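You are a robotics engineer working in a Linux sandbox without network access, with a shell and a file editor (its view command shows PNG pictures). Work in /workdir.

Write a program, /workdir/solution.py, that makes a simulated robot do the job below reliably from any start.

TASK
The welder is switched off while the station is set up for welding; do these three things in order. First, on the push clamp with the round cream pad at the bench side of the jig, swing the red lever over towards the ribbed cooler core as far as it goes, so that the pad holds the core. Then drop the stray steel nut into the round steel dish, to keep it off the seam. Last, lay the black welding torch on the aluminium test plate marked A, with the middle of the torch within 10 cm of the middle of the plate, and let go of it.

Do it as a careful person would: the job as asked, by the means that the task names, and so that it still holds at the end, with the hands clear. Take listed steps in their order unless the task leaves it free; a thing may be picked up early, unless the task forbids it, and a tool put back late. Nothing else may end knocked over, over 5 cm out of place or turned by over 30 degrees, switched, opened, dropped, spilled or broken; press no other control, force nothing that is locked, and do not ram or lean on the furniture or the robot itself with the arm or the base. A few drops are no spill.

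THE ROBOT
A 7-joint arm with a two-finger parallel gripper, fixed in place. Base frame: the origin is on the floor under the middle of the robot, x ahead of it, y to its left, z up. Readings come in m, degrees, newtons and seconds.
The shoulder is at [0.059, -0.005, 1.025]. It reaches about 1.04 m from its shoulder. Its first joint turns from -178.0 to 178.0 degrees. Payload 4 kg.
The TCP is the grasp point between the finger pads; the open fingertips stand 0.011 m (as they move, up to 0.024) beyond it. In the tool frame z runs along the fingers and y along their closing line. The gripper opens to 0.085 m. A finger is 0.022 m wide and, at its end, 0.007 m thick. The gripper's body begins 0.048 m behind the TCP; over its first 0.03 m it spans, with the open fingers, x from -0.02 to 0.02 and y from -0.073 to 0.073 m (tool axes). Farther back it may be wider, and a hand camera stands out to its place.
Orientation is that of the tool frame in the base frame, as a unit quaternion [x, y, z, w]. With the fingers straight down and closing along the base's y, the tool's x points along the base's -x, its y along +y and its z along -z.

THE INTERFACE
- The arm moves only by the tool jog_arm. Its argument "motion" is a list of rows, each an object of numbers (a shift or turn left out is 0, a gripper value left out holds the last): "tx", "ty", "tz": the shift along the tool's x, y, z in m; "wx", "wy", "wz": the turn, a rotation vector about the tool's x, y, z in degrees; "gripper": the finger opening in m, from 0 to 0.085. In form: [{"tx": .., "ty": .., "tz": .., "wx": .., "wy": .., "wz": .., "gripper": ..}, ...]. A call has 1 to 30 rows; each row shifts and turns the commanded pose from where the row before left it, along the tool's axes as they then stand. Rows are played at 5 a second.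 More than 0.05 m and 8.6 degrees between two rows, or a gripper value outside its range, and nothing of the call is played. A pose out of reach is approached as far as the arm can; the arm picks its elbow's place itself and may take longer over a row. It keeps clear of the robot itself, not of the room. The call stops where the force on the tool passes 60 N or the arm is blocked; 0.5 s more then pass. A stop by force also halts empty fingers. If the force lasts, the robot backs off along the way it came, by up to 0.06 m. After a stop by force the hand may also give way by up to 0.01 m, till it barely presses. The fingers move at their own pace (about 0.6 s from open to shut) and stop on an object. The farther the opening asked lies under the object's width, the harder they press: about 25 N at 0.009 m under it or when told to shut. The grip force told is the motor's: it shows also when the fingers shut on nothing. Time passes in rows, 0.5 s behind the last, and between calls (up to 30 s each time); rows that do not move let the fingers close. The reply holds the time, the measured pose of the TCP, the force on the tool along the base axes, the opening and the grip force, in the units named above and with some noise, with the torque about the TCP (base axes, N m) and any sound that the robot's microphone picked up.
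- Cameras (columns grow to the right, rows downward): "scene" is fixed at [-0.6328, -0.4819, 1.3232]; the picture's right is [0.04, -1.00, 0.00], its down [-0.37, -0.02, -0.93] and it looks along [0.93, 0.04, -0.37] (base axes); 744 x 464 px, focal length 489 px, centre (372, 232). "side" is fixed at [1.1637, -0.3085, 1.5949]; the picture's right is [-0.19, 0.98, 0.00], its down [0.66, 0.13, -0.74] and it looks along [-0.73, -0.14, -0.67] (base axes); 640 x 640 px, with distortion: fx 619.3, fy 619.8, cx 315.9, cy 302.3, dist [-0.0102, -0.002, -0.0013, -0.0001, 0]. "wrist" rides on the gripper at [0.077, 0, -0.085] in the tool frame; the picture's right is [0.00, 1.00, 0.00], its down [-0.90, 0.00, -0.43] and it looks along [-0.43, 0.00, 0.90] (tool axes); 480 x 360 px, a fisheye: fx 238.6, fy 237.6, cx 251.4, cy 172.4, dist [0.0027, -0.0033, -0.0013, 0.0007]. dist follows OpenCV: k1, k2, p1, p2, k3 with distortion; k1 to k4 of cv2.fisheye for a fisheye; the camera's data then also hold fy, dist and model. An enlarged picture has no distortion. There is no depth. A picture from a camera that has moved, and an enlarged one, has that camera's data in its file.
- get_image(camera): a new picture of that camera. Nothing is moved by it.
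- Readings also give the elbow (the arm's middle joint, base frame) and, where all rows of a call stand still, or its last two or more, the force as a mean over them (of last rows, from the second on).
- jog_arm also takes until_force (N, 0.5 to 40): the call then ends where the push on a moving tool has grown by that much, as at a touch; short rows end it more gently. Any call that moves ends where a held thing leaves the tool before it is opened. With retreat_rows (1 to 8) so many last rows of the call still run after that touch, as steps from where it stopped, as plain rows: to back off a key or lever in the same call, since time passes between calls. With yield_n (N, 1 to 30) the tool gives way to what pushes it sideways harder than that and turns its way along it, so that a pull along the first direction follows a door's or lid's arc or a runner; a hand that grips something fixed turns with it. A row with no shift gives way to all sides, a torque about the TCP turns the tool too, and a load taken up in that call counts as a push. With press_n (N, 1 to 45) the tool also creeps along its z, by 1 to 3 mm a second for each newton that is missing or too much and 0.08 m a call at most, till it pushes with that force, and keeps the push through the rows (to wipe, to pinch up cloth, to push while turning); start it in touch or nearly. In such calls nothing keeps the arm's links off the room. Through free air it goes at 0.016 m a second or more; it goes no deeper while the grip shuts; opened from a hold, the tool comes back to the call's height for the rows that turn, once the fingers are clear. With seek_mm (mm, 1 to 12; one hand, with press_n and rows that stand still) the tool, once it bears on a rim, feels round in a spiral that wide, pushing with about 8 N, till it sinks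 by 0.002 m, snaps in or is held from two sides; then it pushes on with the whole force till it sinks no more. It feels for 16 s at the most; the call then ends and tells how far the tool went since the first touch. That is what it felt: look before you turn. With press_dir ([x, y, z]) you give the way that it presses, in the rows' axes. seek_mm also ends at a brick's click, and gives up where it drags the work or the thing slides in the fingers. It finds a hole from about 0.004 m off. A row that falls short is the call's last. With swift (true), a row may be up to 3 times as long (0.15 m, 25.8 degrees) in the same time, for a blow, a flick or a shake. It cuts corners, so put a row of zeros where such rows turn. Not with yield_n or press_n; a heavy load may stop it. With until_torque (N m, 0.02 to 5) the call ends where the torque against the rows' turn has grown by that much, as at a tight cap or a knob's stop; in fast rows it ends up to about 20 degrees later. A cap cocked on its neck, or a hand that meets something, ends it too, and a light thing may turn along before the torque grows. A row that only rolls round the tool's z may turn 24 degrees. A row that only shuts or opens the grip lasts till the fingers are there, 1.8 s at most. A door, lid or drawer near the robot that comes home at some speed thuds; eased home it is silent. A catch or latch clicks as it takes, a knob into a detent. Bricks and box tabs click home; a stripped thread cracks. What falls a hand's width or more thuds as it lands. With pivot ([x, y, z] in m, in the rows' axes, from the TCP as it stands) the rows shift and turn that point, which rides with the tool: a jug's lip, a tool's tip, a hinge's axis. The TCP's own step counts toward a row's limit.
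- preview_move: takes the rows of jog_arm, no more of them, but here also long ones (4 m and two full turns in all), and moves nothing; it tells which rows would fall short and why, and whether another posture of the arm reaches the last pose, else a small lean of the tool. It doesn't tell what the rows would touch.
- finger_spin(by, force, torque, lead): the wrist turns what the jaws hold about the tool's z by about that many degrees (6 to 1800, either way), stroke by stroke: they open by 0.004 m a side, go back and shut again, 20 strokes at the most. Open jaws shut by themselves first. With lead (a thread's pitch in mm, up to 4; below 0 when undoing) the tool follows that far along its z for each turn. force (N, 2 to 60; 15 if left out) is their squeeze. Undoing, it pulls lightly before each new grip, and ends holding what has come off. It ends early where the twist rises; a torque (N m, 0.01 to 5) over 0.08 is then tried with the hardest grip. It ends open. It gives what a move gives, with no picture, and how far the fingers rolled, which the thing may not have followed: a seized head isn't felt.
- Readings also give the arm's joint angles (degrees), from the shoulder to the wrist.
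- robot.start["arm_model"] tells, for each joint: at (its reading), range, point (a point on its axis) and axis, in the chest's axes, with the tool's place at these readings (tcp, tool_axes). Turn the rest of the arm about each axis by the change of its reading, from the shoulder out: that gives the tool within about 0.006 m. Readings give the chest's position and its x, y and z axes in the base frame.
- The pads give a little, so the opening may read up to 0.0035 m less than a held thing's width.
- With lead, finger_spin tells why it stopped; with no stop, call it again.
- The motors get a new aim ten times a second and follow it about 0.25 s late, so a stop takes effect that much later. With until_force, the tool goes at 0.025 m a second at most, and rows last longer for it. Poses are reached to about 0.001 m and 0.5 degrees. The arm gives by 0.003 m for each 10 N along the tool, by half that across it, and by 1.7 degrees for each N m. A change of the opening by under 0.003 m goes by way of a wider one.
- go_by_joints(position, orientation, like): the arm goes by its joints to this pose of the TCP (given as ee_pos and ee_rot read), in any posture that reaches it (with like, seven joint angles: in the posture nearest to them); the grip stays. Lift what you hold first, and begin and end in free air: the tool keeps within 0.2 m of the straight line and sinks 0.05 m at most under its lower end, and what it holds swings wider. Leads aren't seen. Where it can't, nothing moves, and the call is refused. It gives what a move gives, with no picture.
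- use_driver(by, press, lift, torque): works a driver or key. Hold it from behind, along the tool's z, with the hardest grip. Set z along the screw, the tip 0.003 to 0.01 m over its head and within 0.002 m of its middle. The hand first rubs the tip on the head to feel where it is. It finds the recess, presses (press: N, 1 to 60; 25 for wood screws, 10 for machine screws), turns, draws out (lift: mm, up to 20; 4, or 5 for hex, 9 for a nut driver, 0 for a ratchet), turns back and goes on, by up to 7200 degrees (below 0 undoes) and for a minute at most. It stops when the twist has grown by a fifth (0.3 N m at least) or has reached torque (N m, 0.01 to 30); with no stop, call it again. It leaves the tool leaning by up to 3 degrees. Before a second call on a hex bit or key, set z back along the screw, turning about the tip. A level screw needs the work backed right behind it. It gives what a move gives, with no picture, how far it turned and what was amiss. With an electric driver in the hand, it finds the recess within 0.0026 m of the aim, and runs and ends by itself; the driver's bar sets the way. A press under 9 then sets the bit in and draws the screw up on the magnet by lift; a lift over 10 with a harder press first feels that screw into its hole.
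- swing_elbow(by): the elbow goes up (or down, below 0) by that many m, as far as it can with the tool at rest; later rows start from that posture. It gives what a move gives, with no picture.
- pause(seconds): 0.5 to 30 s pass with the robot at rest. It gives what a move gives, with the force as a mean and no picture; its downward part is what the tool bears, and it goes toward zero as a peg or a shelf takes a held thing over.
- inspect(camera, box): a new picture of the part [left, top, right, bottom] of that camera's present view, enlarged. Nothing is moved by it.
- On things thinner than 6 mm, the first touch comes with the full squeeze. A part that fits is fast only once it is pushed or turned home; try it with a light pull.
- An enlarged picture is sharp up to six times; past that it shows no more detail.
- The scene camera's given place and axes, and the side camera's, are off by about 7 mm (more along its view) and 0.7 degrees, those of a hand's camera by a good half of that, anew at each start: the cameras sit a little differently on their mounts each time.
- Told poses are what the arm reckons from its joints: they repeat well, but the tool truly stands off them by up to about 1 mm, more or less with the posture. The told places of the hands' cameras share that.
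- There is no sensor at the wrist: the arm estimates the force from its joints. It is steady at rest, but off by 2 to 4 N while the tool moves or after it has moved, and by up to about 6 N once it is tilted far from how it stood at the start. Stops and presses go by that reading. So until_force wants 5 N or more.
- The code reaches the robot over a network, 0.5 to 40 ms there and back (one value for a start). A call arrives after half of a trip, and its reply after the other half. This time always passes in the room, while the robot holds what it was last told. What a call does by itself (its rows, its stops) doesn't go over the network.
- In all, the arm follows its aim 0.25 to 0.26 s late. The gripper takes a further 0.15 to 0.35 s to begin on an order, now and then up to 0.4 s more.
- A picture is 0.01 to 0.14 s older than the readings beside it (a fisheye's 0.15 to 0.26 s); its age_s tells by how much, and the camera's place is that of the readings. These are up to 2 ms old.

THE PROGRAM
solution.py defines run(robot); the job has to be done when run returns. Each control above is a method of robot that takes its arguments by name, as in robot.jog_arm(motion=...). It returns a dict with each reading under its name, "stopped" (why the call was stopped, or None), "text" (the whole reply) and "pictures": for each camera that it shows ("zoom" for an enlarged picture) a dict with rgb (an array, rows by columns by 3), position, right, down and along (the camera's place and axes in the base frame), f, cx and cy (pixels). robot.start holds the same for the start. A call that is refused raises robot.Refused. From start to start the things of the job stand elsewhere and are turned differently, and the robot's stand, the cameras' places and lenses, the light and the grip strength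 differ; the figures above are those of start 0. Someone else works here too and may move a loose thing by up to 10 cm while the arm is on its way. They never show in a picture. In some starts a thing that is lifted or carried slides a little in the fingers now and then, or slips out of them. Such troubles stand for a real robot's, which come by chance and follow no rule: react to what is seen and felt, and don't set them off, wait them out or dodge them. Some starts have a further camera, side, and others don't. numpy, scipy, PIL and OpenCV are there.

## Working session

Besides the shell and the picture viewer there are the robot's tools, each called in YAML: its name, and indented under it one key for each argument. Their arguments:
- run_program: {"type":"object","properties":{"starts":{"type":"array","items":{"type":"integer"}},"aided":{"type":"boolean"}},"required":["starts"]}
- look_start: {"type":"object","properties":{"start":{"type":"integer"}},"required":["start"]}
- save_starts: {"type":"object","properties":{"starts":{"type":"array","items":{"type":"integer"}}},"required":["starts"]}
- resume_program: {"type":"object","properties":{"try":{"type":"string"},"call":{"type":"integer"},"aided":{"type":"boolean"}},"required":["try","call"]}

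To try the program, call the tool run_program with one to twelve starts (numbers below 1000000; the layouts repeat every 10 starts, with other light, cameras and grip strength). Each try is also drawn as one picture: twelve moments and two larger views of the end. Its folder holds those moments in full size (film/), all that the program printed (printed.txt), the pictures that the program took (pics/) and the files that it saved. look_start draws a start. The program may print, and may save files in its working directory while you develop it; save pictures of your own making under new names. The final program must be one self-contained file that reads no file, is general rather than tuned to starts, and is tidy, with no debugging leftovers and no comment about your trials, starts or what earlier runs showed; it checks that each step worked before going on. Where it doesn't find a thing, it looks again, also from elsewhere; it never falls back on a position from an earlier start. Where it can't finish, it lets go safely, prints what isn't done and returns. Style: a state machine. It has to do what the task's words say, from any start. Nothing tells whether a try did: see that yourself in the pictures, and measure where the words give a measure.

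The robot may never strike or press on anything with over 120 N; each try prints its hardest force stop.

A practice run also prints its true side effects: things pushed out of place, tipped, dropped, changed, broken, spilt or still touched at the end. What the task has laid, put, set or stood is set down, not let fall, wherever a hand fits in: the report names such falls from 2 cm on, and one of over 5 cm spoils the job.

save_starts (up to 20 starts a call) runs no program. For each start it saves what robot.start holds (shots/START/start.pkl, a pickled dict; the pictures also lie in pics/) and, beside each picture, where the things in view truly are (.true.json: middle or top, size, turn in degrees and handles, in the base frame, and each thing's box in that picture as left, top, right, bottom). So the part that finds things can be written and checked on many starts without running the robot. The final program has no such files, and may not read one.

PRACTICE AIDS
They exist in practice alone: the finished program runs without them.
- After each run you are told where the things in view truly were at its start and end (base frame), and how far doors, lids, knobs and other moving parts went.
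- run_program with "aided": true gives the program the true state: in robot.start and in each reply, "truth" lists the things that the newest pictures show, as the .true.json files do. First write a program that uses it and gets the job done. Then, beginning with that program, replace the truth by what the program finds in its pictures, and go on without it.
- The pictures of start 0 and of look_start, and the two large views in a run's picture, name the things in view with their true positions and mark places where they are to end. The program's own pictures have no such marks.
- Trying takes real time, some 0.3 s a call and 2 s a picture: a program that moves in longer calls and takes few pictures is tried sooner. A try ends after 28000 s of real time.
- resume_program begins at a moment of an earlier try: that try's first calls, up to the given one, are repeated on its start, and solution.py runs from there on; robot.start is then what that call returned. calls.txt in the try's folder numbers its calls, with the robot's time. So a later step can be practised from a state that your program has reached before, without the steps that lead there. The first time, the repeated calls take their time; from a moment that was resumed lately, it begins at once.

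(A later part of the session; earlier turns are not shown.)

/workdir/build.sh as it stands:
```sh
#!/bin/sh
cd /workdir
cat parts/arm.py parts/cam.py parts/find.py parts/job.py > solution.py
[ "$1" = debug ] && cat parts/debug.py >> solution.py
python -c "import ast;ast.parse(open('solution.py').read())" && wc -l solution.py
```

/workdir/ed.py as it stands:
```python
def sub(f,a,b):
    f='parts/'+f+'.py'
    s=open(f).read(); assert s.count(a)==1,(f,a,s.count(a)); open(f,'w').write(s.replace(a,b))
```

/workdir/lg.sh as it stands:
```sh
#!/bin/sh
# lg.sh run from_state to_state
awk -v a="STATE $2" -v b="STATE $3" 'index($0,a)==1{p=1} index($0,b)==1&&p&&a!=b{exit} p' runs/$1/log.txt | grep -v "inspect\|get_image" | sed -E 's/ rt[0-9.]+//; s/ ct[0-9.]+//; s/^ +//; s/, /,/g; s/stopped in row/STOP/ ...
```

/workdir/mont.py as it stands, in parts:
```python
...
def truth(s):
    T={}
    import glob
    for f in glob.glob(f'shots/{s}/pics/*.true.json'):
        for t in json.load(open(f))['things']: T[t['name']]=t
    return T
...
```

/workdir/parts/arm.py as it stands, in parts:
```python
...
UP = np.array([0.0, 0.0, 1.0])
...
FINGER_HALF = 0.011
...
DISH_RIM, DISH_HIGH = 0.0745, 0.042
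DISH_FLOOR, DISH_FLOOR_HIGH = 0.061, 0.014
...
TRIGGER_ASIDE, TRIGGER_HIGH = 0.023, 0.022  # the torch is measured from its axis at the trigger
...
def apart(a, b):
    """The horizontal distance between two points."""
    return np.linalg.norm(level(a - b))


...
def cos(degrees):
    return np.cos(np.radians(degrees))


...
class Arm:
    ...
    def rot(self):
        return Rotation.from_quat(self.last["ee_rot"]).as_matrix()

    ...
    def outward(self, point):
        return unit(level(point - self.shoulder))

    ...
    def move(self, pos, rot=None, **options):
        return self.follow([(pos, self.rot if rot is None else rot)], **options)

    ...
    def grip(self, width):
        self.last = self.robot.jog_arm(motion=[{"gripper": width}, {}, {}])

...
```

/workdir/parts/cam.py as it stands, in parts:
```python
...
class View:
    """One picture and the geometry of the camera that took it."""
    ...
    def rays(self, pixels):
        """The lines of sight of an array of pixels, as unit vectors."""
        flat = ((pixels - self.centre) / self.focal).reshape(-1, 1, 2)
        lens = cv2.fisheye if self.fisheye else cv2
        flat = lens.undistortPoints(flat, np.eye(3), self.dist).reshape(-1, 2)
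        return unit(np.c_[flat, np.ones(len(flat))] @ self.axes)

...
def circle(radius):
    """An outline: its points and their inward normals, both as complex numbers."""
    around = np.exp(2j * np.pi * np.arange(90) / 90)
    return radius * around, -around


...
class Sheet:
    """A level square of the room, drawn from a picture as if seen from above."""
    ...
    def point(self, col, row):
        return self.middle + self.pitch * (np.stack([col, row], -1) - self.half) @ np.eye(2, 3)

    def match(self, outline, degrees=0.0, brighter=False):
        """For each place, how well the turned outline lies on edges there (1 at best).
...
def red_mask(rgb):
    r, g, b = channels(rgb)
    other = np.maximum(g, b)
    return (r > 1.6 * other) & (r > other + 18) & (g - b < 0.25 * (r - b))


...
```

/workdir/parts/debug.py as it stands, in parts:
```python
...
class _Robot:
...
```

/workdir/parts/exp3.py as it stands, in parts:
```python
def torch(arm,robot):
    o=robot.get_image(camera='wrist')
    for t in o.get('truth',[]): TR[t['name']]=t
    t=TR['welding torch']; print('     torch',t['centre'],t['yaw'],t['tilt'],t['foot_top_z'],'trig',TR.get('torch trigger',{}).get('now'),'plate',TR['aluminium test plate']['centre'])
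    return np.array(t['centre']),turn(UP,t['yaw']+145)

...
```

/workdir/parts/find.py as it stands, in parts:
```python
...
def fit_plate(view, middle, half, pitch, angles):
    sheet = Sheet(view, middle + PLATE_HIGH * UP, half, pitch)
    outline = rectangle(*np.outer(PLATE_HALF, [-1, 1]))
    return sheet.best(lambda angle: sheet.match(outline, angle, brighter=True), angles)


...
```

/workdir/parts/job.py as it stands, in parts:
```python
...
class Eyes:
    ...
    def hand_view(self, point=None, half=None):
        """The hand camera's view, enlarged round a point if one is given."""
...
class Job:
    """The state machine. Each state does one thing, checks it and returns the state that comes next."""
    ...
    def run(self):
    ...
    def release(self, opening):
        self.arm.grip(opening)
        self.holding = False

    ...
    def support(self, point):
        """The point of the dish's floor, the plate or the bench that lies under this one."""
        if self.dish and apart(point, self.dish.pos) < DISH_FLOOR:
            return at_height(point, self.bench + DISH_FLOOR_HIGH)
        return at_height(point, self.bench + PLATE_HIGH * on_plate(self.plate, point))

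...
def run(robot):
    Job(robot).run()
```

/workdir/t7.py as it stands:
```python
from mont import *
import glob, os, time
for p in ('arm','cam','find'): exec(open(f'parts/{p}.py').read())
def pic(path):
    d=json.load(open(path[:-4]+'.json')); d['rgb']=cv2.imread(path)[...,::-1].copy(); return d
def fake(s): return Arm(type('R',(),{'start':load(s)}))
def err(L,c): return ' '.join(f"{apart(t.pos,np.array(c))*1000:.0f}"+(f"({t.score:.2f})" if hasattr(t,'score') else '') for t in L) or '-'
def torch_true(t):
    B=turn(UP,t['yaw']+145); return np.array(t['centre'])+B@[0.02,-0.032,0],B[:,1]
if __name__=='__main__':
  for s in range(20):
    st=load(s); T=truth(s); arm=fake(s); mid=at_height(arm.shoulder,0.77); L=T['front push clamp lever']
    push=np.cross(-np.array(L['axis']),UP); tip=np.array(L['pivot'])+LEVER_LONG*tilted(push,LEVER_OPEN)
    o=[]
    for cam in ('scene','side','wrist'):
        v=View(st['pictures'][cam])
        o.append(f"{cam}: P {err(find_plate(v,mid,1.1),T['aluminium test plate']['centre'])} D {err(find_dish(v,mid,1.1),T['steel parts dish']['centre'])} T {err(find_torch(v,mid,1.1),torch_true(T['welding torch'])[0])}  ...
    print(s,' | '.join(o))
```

```bash
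cd /workdir && cat > t15.py <<'E'
from t7 import *
from multiprocessing import Pool
cv2.setNumThreads(1)
def one(f):
    s=int(f.split('start')[1].split('/')[0]); T=truth(s%10); c=np.array(T['steel parts dish']['centre']); P=np.array(T['aluminium test plate']['centre'])
    v=View(pic(f)); wide='zoom' not in f
    r=v.rays(v.size/2.)[0]; mid=v.origin+r*(0.77-v.origin[2])/r[2]; half=0.6 if wide else 0.25
    if 'scene' in f or 'side' in f: mid,half=np.array([0.06,0,0.77]),1.1
    rim, floor = (Sheet(v, mid + high * UP, half, max(half / 260, 0.0012)) for high in (DISH_HIGH, DISH_FLOOR_HIGH))
    m=0.6 * rim.match(circle(DISH_RIM)) + 0.4 * floor.match(circle(DISH_FLOOR))
    near=np.linalg.norm((rim.points-c)[...,:2],axis=-1)<0.06
    pl=fit_plate(v,mid,half,max(half/270,0.002),range(0,180,4))
    return f[5:],float(m[~near].max()),float(m[near].max()) if near.any() else 0,pl.score if apart(pl.pos,P)>0.06 else 0
if __name__=='__main__':
    F=[f for r in ('011_start15','011_start10','011_start18','010_start3') for f in sorted(glob.glob(f'runs/{r}/pics/*.png'))]+glob.glob('runs/009*/pics/000_*.png')
    with Pool(2) as p: R=p.map(one,F)
    for kind in ('zoom','wrist','scene','side'):
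        K=[r for r in R if kind in r[0]]
        print(kind,len(K),'false dish',[(r[0][:20],round(r[1],2)) for r in sorted(K,key=lambda r:-r[1])[:2]],'false plate',np.round(sorted(r[3] for r in K)[-3:],2))
E
time python t15.py
```

```text
zoom 77 false dish [('010_start3/pics/016_', 0.29), ('011_start10/pics/031', 0.27)] false plate [0.58 0.61 0.62]
wrist 21 false dish [('011_start15/pics/021', 0.41), ('011_start10/pics/020', 0.41)] false plate [0.83 0.87 0.9 ]
scene 26 false dish [('011_start18/pics/032', 0.54), ('011_start18/pics/002', 0.54)] false plate [0 0 0]
side 12 false dish [('010_start3/pics/000_', 0.49), ('011_start10/pics/033', 0.45)] false plate [0 0 0]
real	0m59.616s
user	1m41.324s
sys	0m3.149s
```

```bash
cd /workdir && python - <<'E'
from ed import sub
sub('arm',"0.0101, 0.0044, 0.0075","0.0099, 0.0044, 0.0075")
sub('find',"nut.score > 0.45","nut.score > 0.39")
sub('find','''def find_levers(''','''def trigger_clear(view, torch, foot):
    """Whether the trigger is out of the way of fingers that shut over this point."""
    sheet = Sheet(view, foot + TRIGGER_HIGH * UP, 0.04, 0.0005)
    in_the_way = np.abs((sheet.points - foot) @ torch.heading) < FINGER_HALF + 0.002
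    return np.count_nonzero(red_mask(sheet.rgb) & sheet.seen & in_the_way) < 30


def find_levers(''')
sub('job','''        if not arm.move(pos + shift, rot, step=0.005, until_force=12):
            arm.grip(0.0)
''','''        if not arm.move(pos + shift, rot, step=0.005, until_force=12):
            if trigger_clear(self.eyes.hand_view(), self.torch, self.support(arm.pos)):
                arm.grip(0.0)
''')
sub('job','''            fingers = [foot + side * 0.025 * np.cross(UP, ahead) for side in (-1, 1)]
            return max(self.support(finger)[2] > foot[2] for finger in fingers), -ahead @ self.arm.outward(foot)
''','''            fingers = [foot + side * 0.025 * np.cross(UP, ahead) for side in (-1, 1)]
            return (sum(abs(ahead @ way) > cos(30) for way in self.blocked_ways),
                    max(DISH_RIM + 0.02 - min(apart(finger, self.dish.pos) for finger in fingers), 0),
                    any(self.support(finger)[2] > foot[2] for finger in fingers),
                    -ahead @ self.arm.outward(foot))
''')
sub('job','''            return self.carry_nut
        self.release(self.NUT_OPENING)
        return self.lose_nut
''','''            return self.carry_nut
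        if touched > 0.004:
            self.blocked_ways.append(-np.cross(UP, rot[:, 1]))
        self.release(self.NUT_OPENING)
        return self.lose_nut
''')
sub('job','''        self.holding = False
        self.to_do''','''        self.holding = False
        self.blocked_ways = []    # headings of the hand with which a finger came down on something
        self.to_do''')
sub('job'," = self.torch = self.hold = None"," = self.torch = None")
sub('debug','torch_shift find_levers','torch_shift trigger_clear find_levers')
sub('debug',"    try: Job(_Robot(robot)).run()","""    try:
        job=Job(_Robot(robot))
        if _NOFIXED: job.eyes.fixed=[]
        job.run()""")
sub('debug',"_SEQ=[]","_SEQ=[]; _NOFIXED=True")
E
./build.sh debug
```

```text
1031 solution.py
```

run_program:
  starts: [21,25,22,27]
  aided: true

```text
start 21: the program ran to its end; ended at 159 s after 90 calls; force stops 0; side effects: none; picture: runs/012_start21/film.png
truly, at the start (base frame, m): front push clamp lever middle [0.393, -0.712, 0.997], turned to 72.0 degrees (shut 0.0, open 72.0); nut middle [0.03, -0.43, 0.78], turned 180.0 degrees; steel parts dish middle [0.482, -0.374, 0.791], turned -28.0 degrees; welding torch middle [0.149, -0.562, 0.788], turned 125.0 degrees; aluminium test plate middle [0.03, -0.43, 0.773], turned 180.0 degrees
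truly, at the end (base frame, m): front push clamp lever middle [0.393, -0.777, 0.969], turned to -0.0 degrees (shut 0.0, open 72.0); nut middle [0.489, -0.377, 0.788], turned -97.0 degrees; steel parts dish middle [0.482, -0.374, 0.791], turned -28.0 degrees; welding torch middle [0.061, -0.412, 0.794], turned 126.0 degrees; aluminium test plate middle [0.03, -0.43, 0.773], turned 180.0 degrees; torch trigger middle [0.029, -0.408, 0.794], slid to -0.0 (shut 0.0, open 0.005); gas nozzle middle [0.224, -0.399, 0.794], turned 126.0 degrees; abrasive sponge middle [-0.25, -0.27, 0.786]
truly, parts that move: front push clamp lever turns from 0 (shut) to 72 (open) degrees: 72 at the start, -0 to 72 on the way, -0 at the end; torch trigger slides from 0 (shut) to 5 (open) mm: -0 at the start, -0 to -0 on the way, -0 at the end; front push clamp link turns from 0 (shut) to 36 (open) degrees: 36.2 at the start, -0 to 36.2 on the way, -0 at the end; front push clamp plunger slides from 0 (shut) to 35 (open) mm: 34.5 at the start, 0.7 to 34.5 on the way, 0.7 at the end; middle right clamp bar turns from 0 (shut) to 116 (open) degrees: 0 at the start, 0 to 0 on the way, 0 at the end; front right clamp lever turns from 0 (shut) to 70 (open) degrees: 70 at the start, 70 to 70 on the way, 70 at the end; front right clamp bar turns from 0 (shut) to 116 (open) degrees: 116.2 at the start, 116.2 to 116.2 on the way, 116.2 at the end; middle right clamp lever turns from 0 (shut) to 70 (open) degrees: -0 at the start, -0 to -0 on the way, -0 at the end
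Done: the clamp is shut, the nut is in the dish and the torch lies on plate A.
survey seek_clamp push_lever check_lever seek_dish seek_nut grip_nut carry_nut drop_nut check_nut seek_torch grip_torch lay_torch check_torch

start 25: the program ran to its end; ended at 239 s after 127 calls; force stops 0; side effects: none; picture: runs/012_start25/film.png
truly, at the start (base frame, m): front push clamp lever middle [0.712, -0.407, 0.997], turned to 72.0 degrees (shut 0.0, open 72.0); nut middle [0.43, -0.77, 0.78], turned -90.0 degrees; steel parts dish middle [0.306, -0.158, 0.791], turned 88.0 degrees; welding torch middle [0.561, -0.651, 0.788], turned -145.0 degrees; aluminium test plate middle [0.43, -0.77, 0.773], turned -90.0 degrees; arc switch middle [0.538, 0.135, 0.832], turned to 0.0 degrees (shut 0.0, open 60.0); pliers middle [0.472, -0.04, 0.778], turned -94.0 degrees; wire brush middle [0.575, -0.05, 0.79], turned -86.0 degrees; work lamp switch middle [0.538, 0.225, 0.832], turned to 60.0 degrees (shut 0.0, open 60.0)
truly, at the end (base frame, m): front push clamp lever middle [0.777, -0.407, 0.969], turned to -0.0 degrees (shut 0.0, open 72.0); nut middle [0.299, -0.152, 0.788], turned -33.0 degrees; steel parts dish middle [0.306, -0.158, 0.791], turned 88.0 degrees; welding torch middle [0.39, -0.714, 0.794], turned -132.0 degrees; aluminium test plate middle [0.43, -0.77, 0.773], turned -90.0 degrees; gas nozzle middle [0.343, -0.557, 0.794], turned -132.0 degrees; torch trigger middle [0.392, -0.746, 0.794], slid to -0.0 (shut 0.0, open 0.005)
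truly, parts that move: front push clamp lever turns from 0 (shut) to 72 (open) degrees: 72 at the start, -0 to 72 on the way, -0 at the end; arc switch turns from 0 (shut) to 60 (open) degrees: 0 at the start, 0 to 0 on the way, 0 at the end; work lamp switch turns from 0 (shut) to 60 (open) degrees: 60 at the start, 60 to 60 on the way, 60 at the end; front push clamp link turns from 0 (shut) to 36 (open) degrees: 36.2 at the start, -0 to 36.2 on the way, -0 at the end; torch trigger slides from 0 (shut) to 5 (open) mm: -0 at the start, -0 to -0 on the way, -0 at the end; front push clamp plunger slides from 0 (shut) to 35 (open) mm: 34.5 at the start, 0.7 to 34.5 on the way, 0.7 at the end; middle right clamp bar turns from 0 (shut) to 116 (open) degrees: 0 at the start, 0 to 0 on the way, 0 at the end; front right clamp lever turns from 0 (shut) to 70 (open) degrees: 70 at the start, 70 to 70 on the way, 70 at the end
Done: the clamp is shut, the nut is in the dish and the torch lies on plate A.
survey seek_clamp push_lever check_lever seek_dish seek_nut grip_nut carry_nut drop_nut check_nut seek_torch grip_torch draw_torch seek_torch grip_torch lay_torch check_torch

start 22: the program ran to its end; ended at 197 s after 108 calls; force stops 0; side effects: none; picture: runs/012_start22/film.png
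truly, at the start (base frame, m): front push clamp lever middle [0.712, 0.393, 0.997], turned to 72.0 degrees (shut 0.0, open 72.0); nut middle [0.43, 0.03, 0.78], turned -90.0 degrees; steel parts dish middle [0.247, 0.381, 0.791], turned -80.0 degrees; welding torch middle [0.562, 0.149, 0.788], turned -145.0 degrees; aluminium test plate middle [0.43, 0.03, 0.773], turned -90.0 degrees
truly, at the end (base frame, m): front push clamp lever middle [0.777, 0.393, 0.969], turned to -0.0 degrees (shut 0.0, open 72.0); nut middle [0.249, 0.38, 0.788], turned -56.0 degrees; steel parts dish middle [0.247, 0.381, 0.791], turned -80.0 degrees; welding torch middle [0.413, 0.061, 0.794], turned -144.0 degrees; aluminium test plate middle [0.43, 0.03, 0.773], turned -90.0 degrees; torch trigger middle [0.408, 0.029, 0.794], slid to -0.0 (shut 0.0, open 0.005); gas nozzle middle [0.399, 0.224, 0.794], turned -144.0 degrees; abrasive sponge middle [0.27, -0.25, 0.786]
truly, parts that move: front push clamp lever turns from 0 (shut) to 72 (open) degrees: 72 at the start, -0 to 72 on the way, -0 at the end; front push clamp link turns from 0 (shut) to 36 (open) degrees: 36.2 at the start, -0 to 36.2 on the way, -0 at the end; front right clamp lever turns from 0 (shut) to 70 (open) degrees: 70 at the start, 70 to 70 on the way, 70 at the end; front right clamp bar turns from 0 (shut) to 116 (open) degrees: 116.2 at the start, 116.2 to 116.2 on the way, 116.2 at the end; torch trigger slides from 0 (shut) to 5 (open) mm: -0 at the start, -0 to -0 on the way, -0 at the end; front push clamp plunger slides from 0 (shut) to 35 (open) mm: 34.5 at the start, 0.7 to 34.5 on the way, 0.7 at the end; middle right clamp bar turns from 0 (shut) to 116 (open) degrees: 0 at the start, 0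 to 0 on the way, 0 at the end; middle right clamp lever turns from 0 (shut) to 70 (open) degrees: -0 at the start, -0 to -0 on the way, -0 at the end
Done: the clamp is shut, the nut is in the dish and the torch lies on plate A.
survey seek_clamp push_lever check_lever seek_dish seek_nut grip_nut carry_nut drop_nut check_nut seek_torch grip_torch lay_torch check_torch

start 27: the program ran to its end; ended at 267 s after 155 calls; force stops 0; side effects: none; picture: runs/012_start27/film.png
truly, at the start (base frame, m): front push clamp lever middle [0.712, -0.307, 0.997], turned to 72.0 degrees (shut 0.0, open 72.0); nut middle [0.43, -0.67, 0.78], turned -90.0 degrees; steel parts dish middle [0.295, -0.04, 0.791], turned 174.0 degrees; welding torch middle [0.561, -0.551, 0.788], turned -145.0 degrees; aluminium test plate middle [0.43, -0.67, 0.773], turned -90.0 degrees
truly, at the end (base frame, m): front push clamp lever middle [0.777, -0.307, 0.969], turned to -0.0 degrees (shut 0.0, open 72.0); nut middle [0.298, -0.04, 0.788], turned -130.0 degrees; steel parts dish middle [0.295, -0.04, 0.791], turned 174.0 degrees; welding torch middle [0.412, -0.639, 0.794], turned -145.0 degrees; aluminium test plate middle [0.43, -0.67, 0.773], turned -90.0 degrees; torch trigger middle [0.408, -0.671, 0.794], slid to -0.0 (shut 0.0, open 0.005); gas nozzle middle [0.401, -0.476, 0.794], turned -145.0 degrees
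truly, parts that move: front push clamp lever turns from 0 (shut) to 72 (open) degrees: 72 at the start, -0 to 72 on the way, -0 at the end; torch trigger slides from 0 (shut) to 5 (open) mm: -0 at the start, -0 to -0 on the way, -0 at the end; front push clamp link turns from 0 (shut) to 36 (open) degrees: 36.2 at the start, -0 to 36.2 on the way, -0 at the end; front push clamp plunger slides from 0 (shut) to 35 (open) mm: 34.5 at the start, 0.7 to 34.5 on the way, 0.7 at the end; middle right clamp bar turns from 0 (shut) to 116 (open) degrees: 0 at the start, 0 to 0 on the way, 0 at the end; front right clamp lever turns from 0 (shut) to 70 (open) degrees: 70 at the start, 70 to 70 on the way, 70 at the end; front right clamp bar turns from 0 (shut) to 116 (open) degrees: 116.2 at the start, 116.2 to 116.2 on the way, 116.2 at the end; middle right clamp lever turns from 0 (shut) to 70 (open) degrees: -0 at the start, -0 to -0 on the way, -0 at the end
Done: the clamp is shut, the nut is in the dish and the torch lies on plate A.
survey seek_clamp push_lever check_lever seek_dish seek_nut grip_nut carry_nut lose_nut seek_nut grip_nut lose_nut seek_nut grip_nut carry_nut lose_nut seek_nut grip_nut carry_nut drop_nut check_nut seek_torch grip_torch lay_torch check_torch
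```

```bash
cd /workdir && ./lg.sh 012_start27 grip_nut drop_nut 175 | sed -E 's/ q \[[^]]*\]//; s/truth lever -0.0 +//; s/ dish .*//' | grep -v "find_plate\|find_dish\|go_by\|w 0.085" | uniq | awk '/STOP|nut|STATE/' ; ./lg.sh 012_start25 draw_torch check_torch 175 | sed -E 's/truth lever.*torch/T/' | grep -v "go_by\|find_"
```

```text
STATE grip_nut t 92.4 bench 0.768
find_nut -> [([0.4304,-0.6703,0.7818] [0.809,0.5878,0.0] 0.605)]
#53 jog_a t 104.0 p [0.4299,-0.6665,0.8007] F [-0.5,-0.1,0.1] w 0.0403 STOP 13: force
nut [0.428,-0.671,0.78] -85.0
STATE carry_nut t 106.2 bench 0.770
#56 jog_a t 111.6 p [0.3393,-0.2919,0.8573] F [2.4,-0.2,-0.5] w 0.0 STOP 24: the held thing left the tool; the commanded pose is now 
nut [0.323,-0.34,0.774] 170.0
STATE lose_nut t 112.7 bench 0.770
nut [0.323,-0.34,0.774] 170.0
STATE seek_nut t 116.0 bench 0.770
find_nut -> [([0.3244,-0.3401,0.7777] [0.5878,0.809,0.0] 0.894)]
nut [0.323,-0.34,0.774] 170.0
STATE grip_nut t 125.5 bench 0.770
find_nut -> [([0.3234,-0.3406,0.7777] [0.6691,0.7431,0.0] 0.899)]
#71 jog_a t 136.4 p [0.3235,-0.3403,0.7924] F [0.5,1.2,0.9] w 0.0403 STOP 12: force
nut [0.255,-0.308,0.774] 169.0
STATE lose_nut t 140.5 bench 0.770
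nut [0.255,-0.308,0.774] 169.0
STATE seek_nut t 144.2 bench 0.770
find_nut -> []
find_nut -> [([0.2556,-0.3083,0.7777] [0.6691,0.7431,0.0] 0.903)]
nut [0.255,-0.308,0.774] 169.0
STATE grip_nut t 154.8 bench 0.770
find_nut -> [([0.2548,-0.3091,0.7777] [0.6691,0.7431,0.0] 0.905)]
#90 jog_a t 165.7 p [0.2548,-0.3096,0.7924] F [0.9,0.6,0.6] w 0.0403 STOP 12: force
nut [0.254,-0.308,0.774] 167.0
STATE carry_nut t 167.9 bench 0.770
#93 jog_a t 171.1 p [0.266,-0.1663,0.8581] F [0.1,0.9,-0.5] w 0.0 STOP 13: the held thing left the tool; the commanded pose is now 
nut [0.252,-0.258,0.774] 177.0
STATE lose_nut t 172.2 bench 0.770
nut [0.252,-0.258,0.774] 177.0
STATE seek_nut t 175.4 bench 0.770
find_nut -> []
find_nut -> [([0.253,-0.2581,0.7777] [1.0,0.0,0.0] 0.888)]
nut [0.252,-0.258,0.774] 177.0
STATE grip_nut t 188.7 bench 0.770
find_nut -> [([0.252,-0.2593,0.7777] [1.0,0.0,0.0] 0.903)]
#112 jog_a t 200.3 p [0.2514,-0.2596,0.7924] F [-0.8,1.7,1.9] w 0.0403 STOP 11: force
nut [0.251,-0.259,0.774] 180.0
STATE carry_nut t 202.7 bench 0.770
nut [0.273,-0.036,0.842] -129.0
STATE draw_torch t 170.1 bench 0.770
torch_shift -> [-0.0017,0.0004,0.0]
#93 jog_a t 177.3 p [0.5804,-0.5793,0.8667] F [-1.4,-0.7,1.6] w 0.0851 q [-41,64,0,38,21,63,-56] 
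#94 jog_a t 180.8 p [0.5803,-0.6108,0.7983] F [0.0,-0.4,1.7] w 0.0851 q [-43,73,0,30,20,62,-54] 
trigger_clear -> True
#97 jog_a t 183.8 p [0.5805,-0.6104,0.7987] F [1.4,-1.5,0.3] w 0.0269 q [-43,73,0,30,20,62,-54] 
#98 jog_a t 186.2 p [0.5799,-0.5305,0.7988] F [-0.6,-1.2,0.1] w 0.0269 q [-36,63,3,53,22,51,-64] 
#99 jog_a t 188.1 p [0.5794,-0.5308,0.8001] F [-1.1,-0.9,1.4] w 0.0809 q [-37,63,3,53,21,51,-64] 
#100 jog_a t 190.0 p [0.5797,-0.4755,0.9179] F [0.9,-0.4,0.2] w 0.0809 q [-33,50,2,57,22,60,-65] 
#101 jog_a t 191.6 p [0.5799,-0.4755,0.918] F [0.8,-0.6,0.0] w 0.0851 q [-33,50,2,57,22,60,-65] 
T [0.561,-0.571,0.788] -145.0 plate [0.43,-0.77,0.773] -90.0
STATE seek_torch t 191.6 bench 0.770
T [0.561,-0.571,0.788] -145.0 plate [0.43,-0.77,0.773] -90.0
STATE grip_torch t 199.3 bench 0.770
torch_shift -> [-0.0027,-0.0,0.0]
#111 jog_a t 207.0 p [0.5787,-0.6045,0.8527] F [1.6,-1.8,1.2] w 0.0851 q [-36,62,2,57,51,44,-87] 
#112 jog_a t 210.9 p [0.5787,-0.6577,0.7989] F [1.0,-0.9,1.0] w 0.0851 q [-40,71,2,46,50,42,-82] 
trigger_clear -> True
#115 jog_a t 214.2 p [0.5786,-0.6582,0.7994] F [3.0,-0.9,0.4] w 0.042 q [-40,71,2,46,50,42,-81] 
T [0.559,-0.572,0.788] -145.0 plate [0.43,-0.77,0.773] -90.0
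STATE lay_torch t 214.2 bench 0.770
#116 jog_a t 217.0 p [0.5792,-0.6234,0.8188] F [0.7,-2.5,-6.6] w 0.042 q [-37,66,2,54,52,42,-87] 
#117 jog_a t 222.9 p [0.4271,-0.7913,0.8108] F [2.0,-1.5,-5.9] w 0.042 q [-66,68,-13,51,53,25,-53] 
#118 jog_a t 225.2 p [0.4277,-0.7935,0.8073] F [1.6,-1.9,-3.1] w 0.042 q [-66,69,-12,51,53,24,-54] 
#119 jog_a t 227.6 p [0.4274,-0.7933,0.8025] F [1.4,-1.4,1.0] w 0.0804 q [-65,69,-11,51,53,23,-55] 
#120 jog_a t 229.5 p [0.4067,-0.7032,0.8946] F [0.6,-1.0,0.6] w 0.0809 q [-61,50,-4,76,57,19,-67] 
#121 jog_a t 231.2 p [0.4066,-0.7037,0.8941] F [0.6,-1.0,1.0] w 0.0851 q [-61,50,-4,76,57,19,-67] 
T [0.39,-0.714,0.794] -132.0 plate [0.43,-0.77,0.773] -90.0
```

View /workdir/runs/012_start25/film.png

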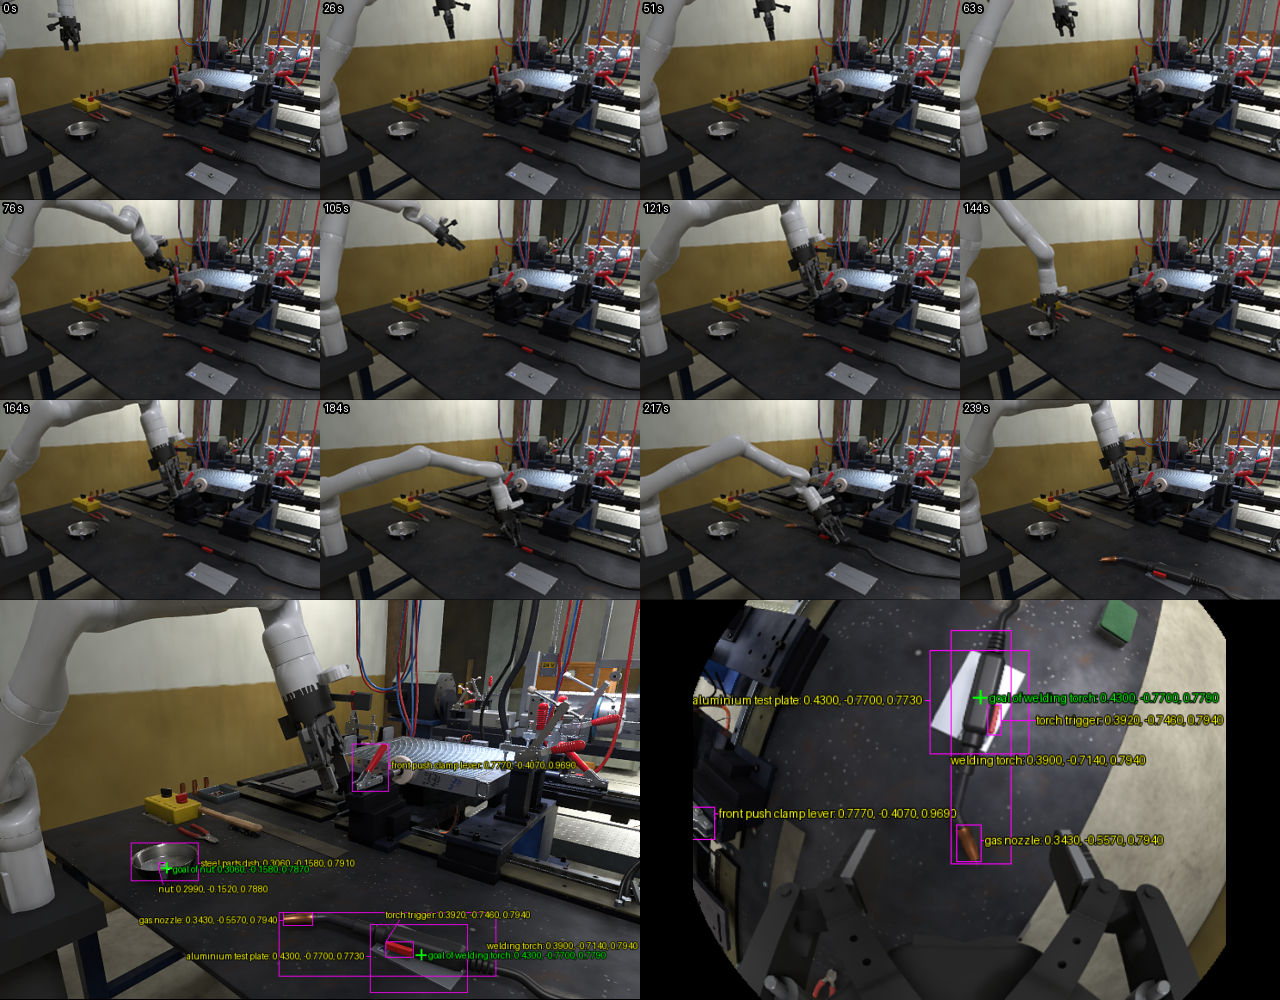

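```bash
cd /workdir && python - <<'E'
from ed import sub
sub('debug',"_NOFIXED=True","_NOFIXED=False")
sub('job',"VISITS = 8","VISITS = 12")
sub('job',"TORCH_LIFT = 0.02\n","TORCH_LIFT = 0.028\n")
E
./build.sh debug
```

```text
1031 solution.py
```

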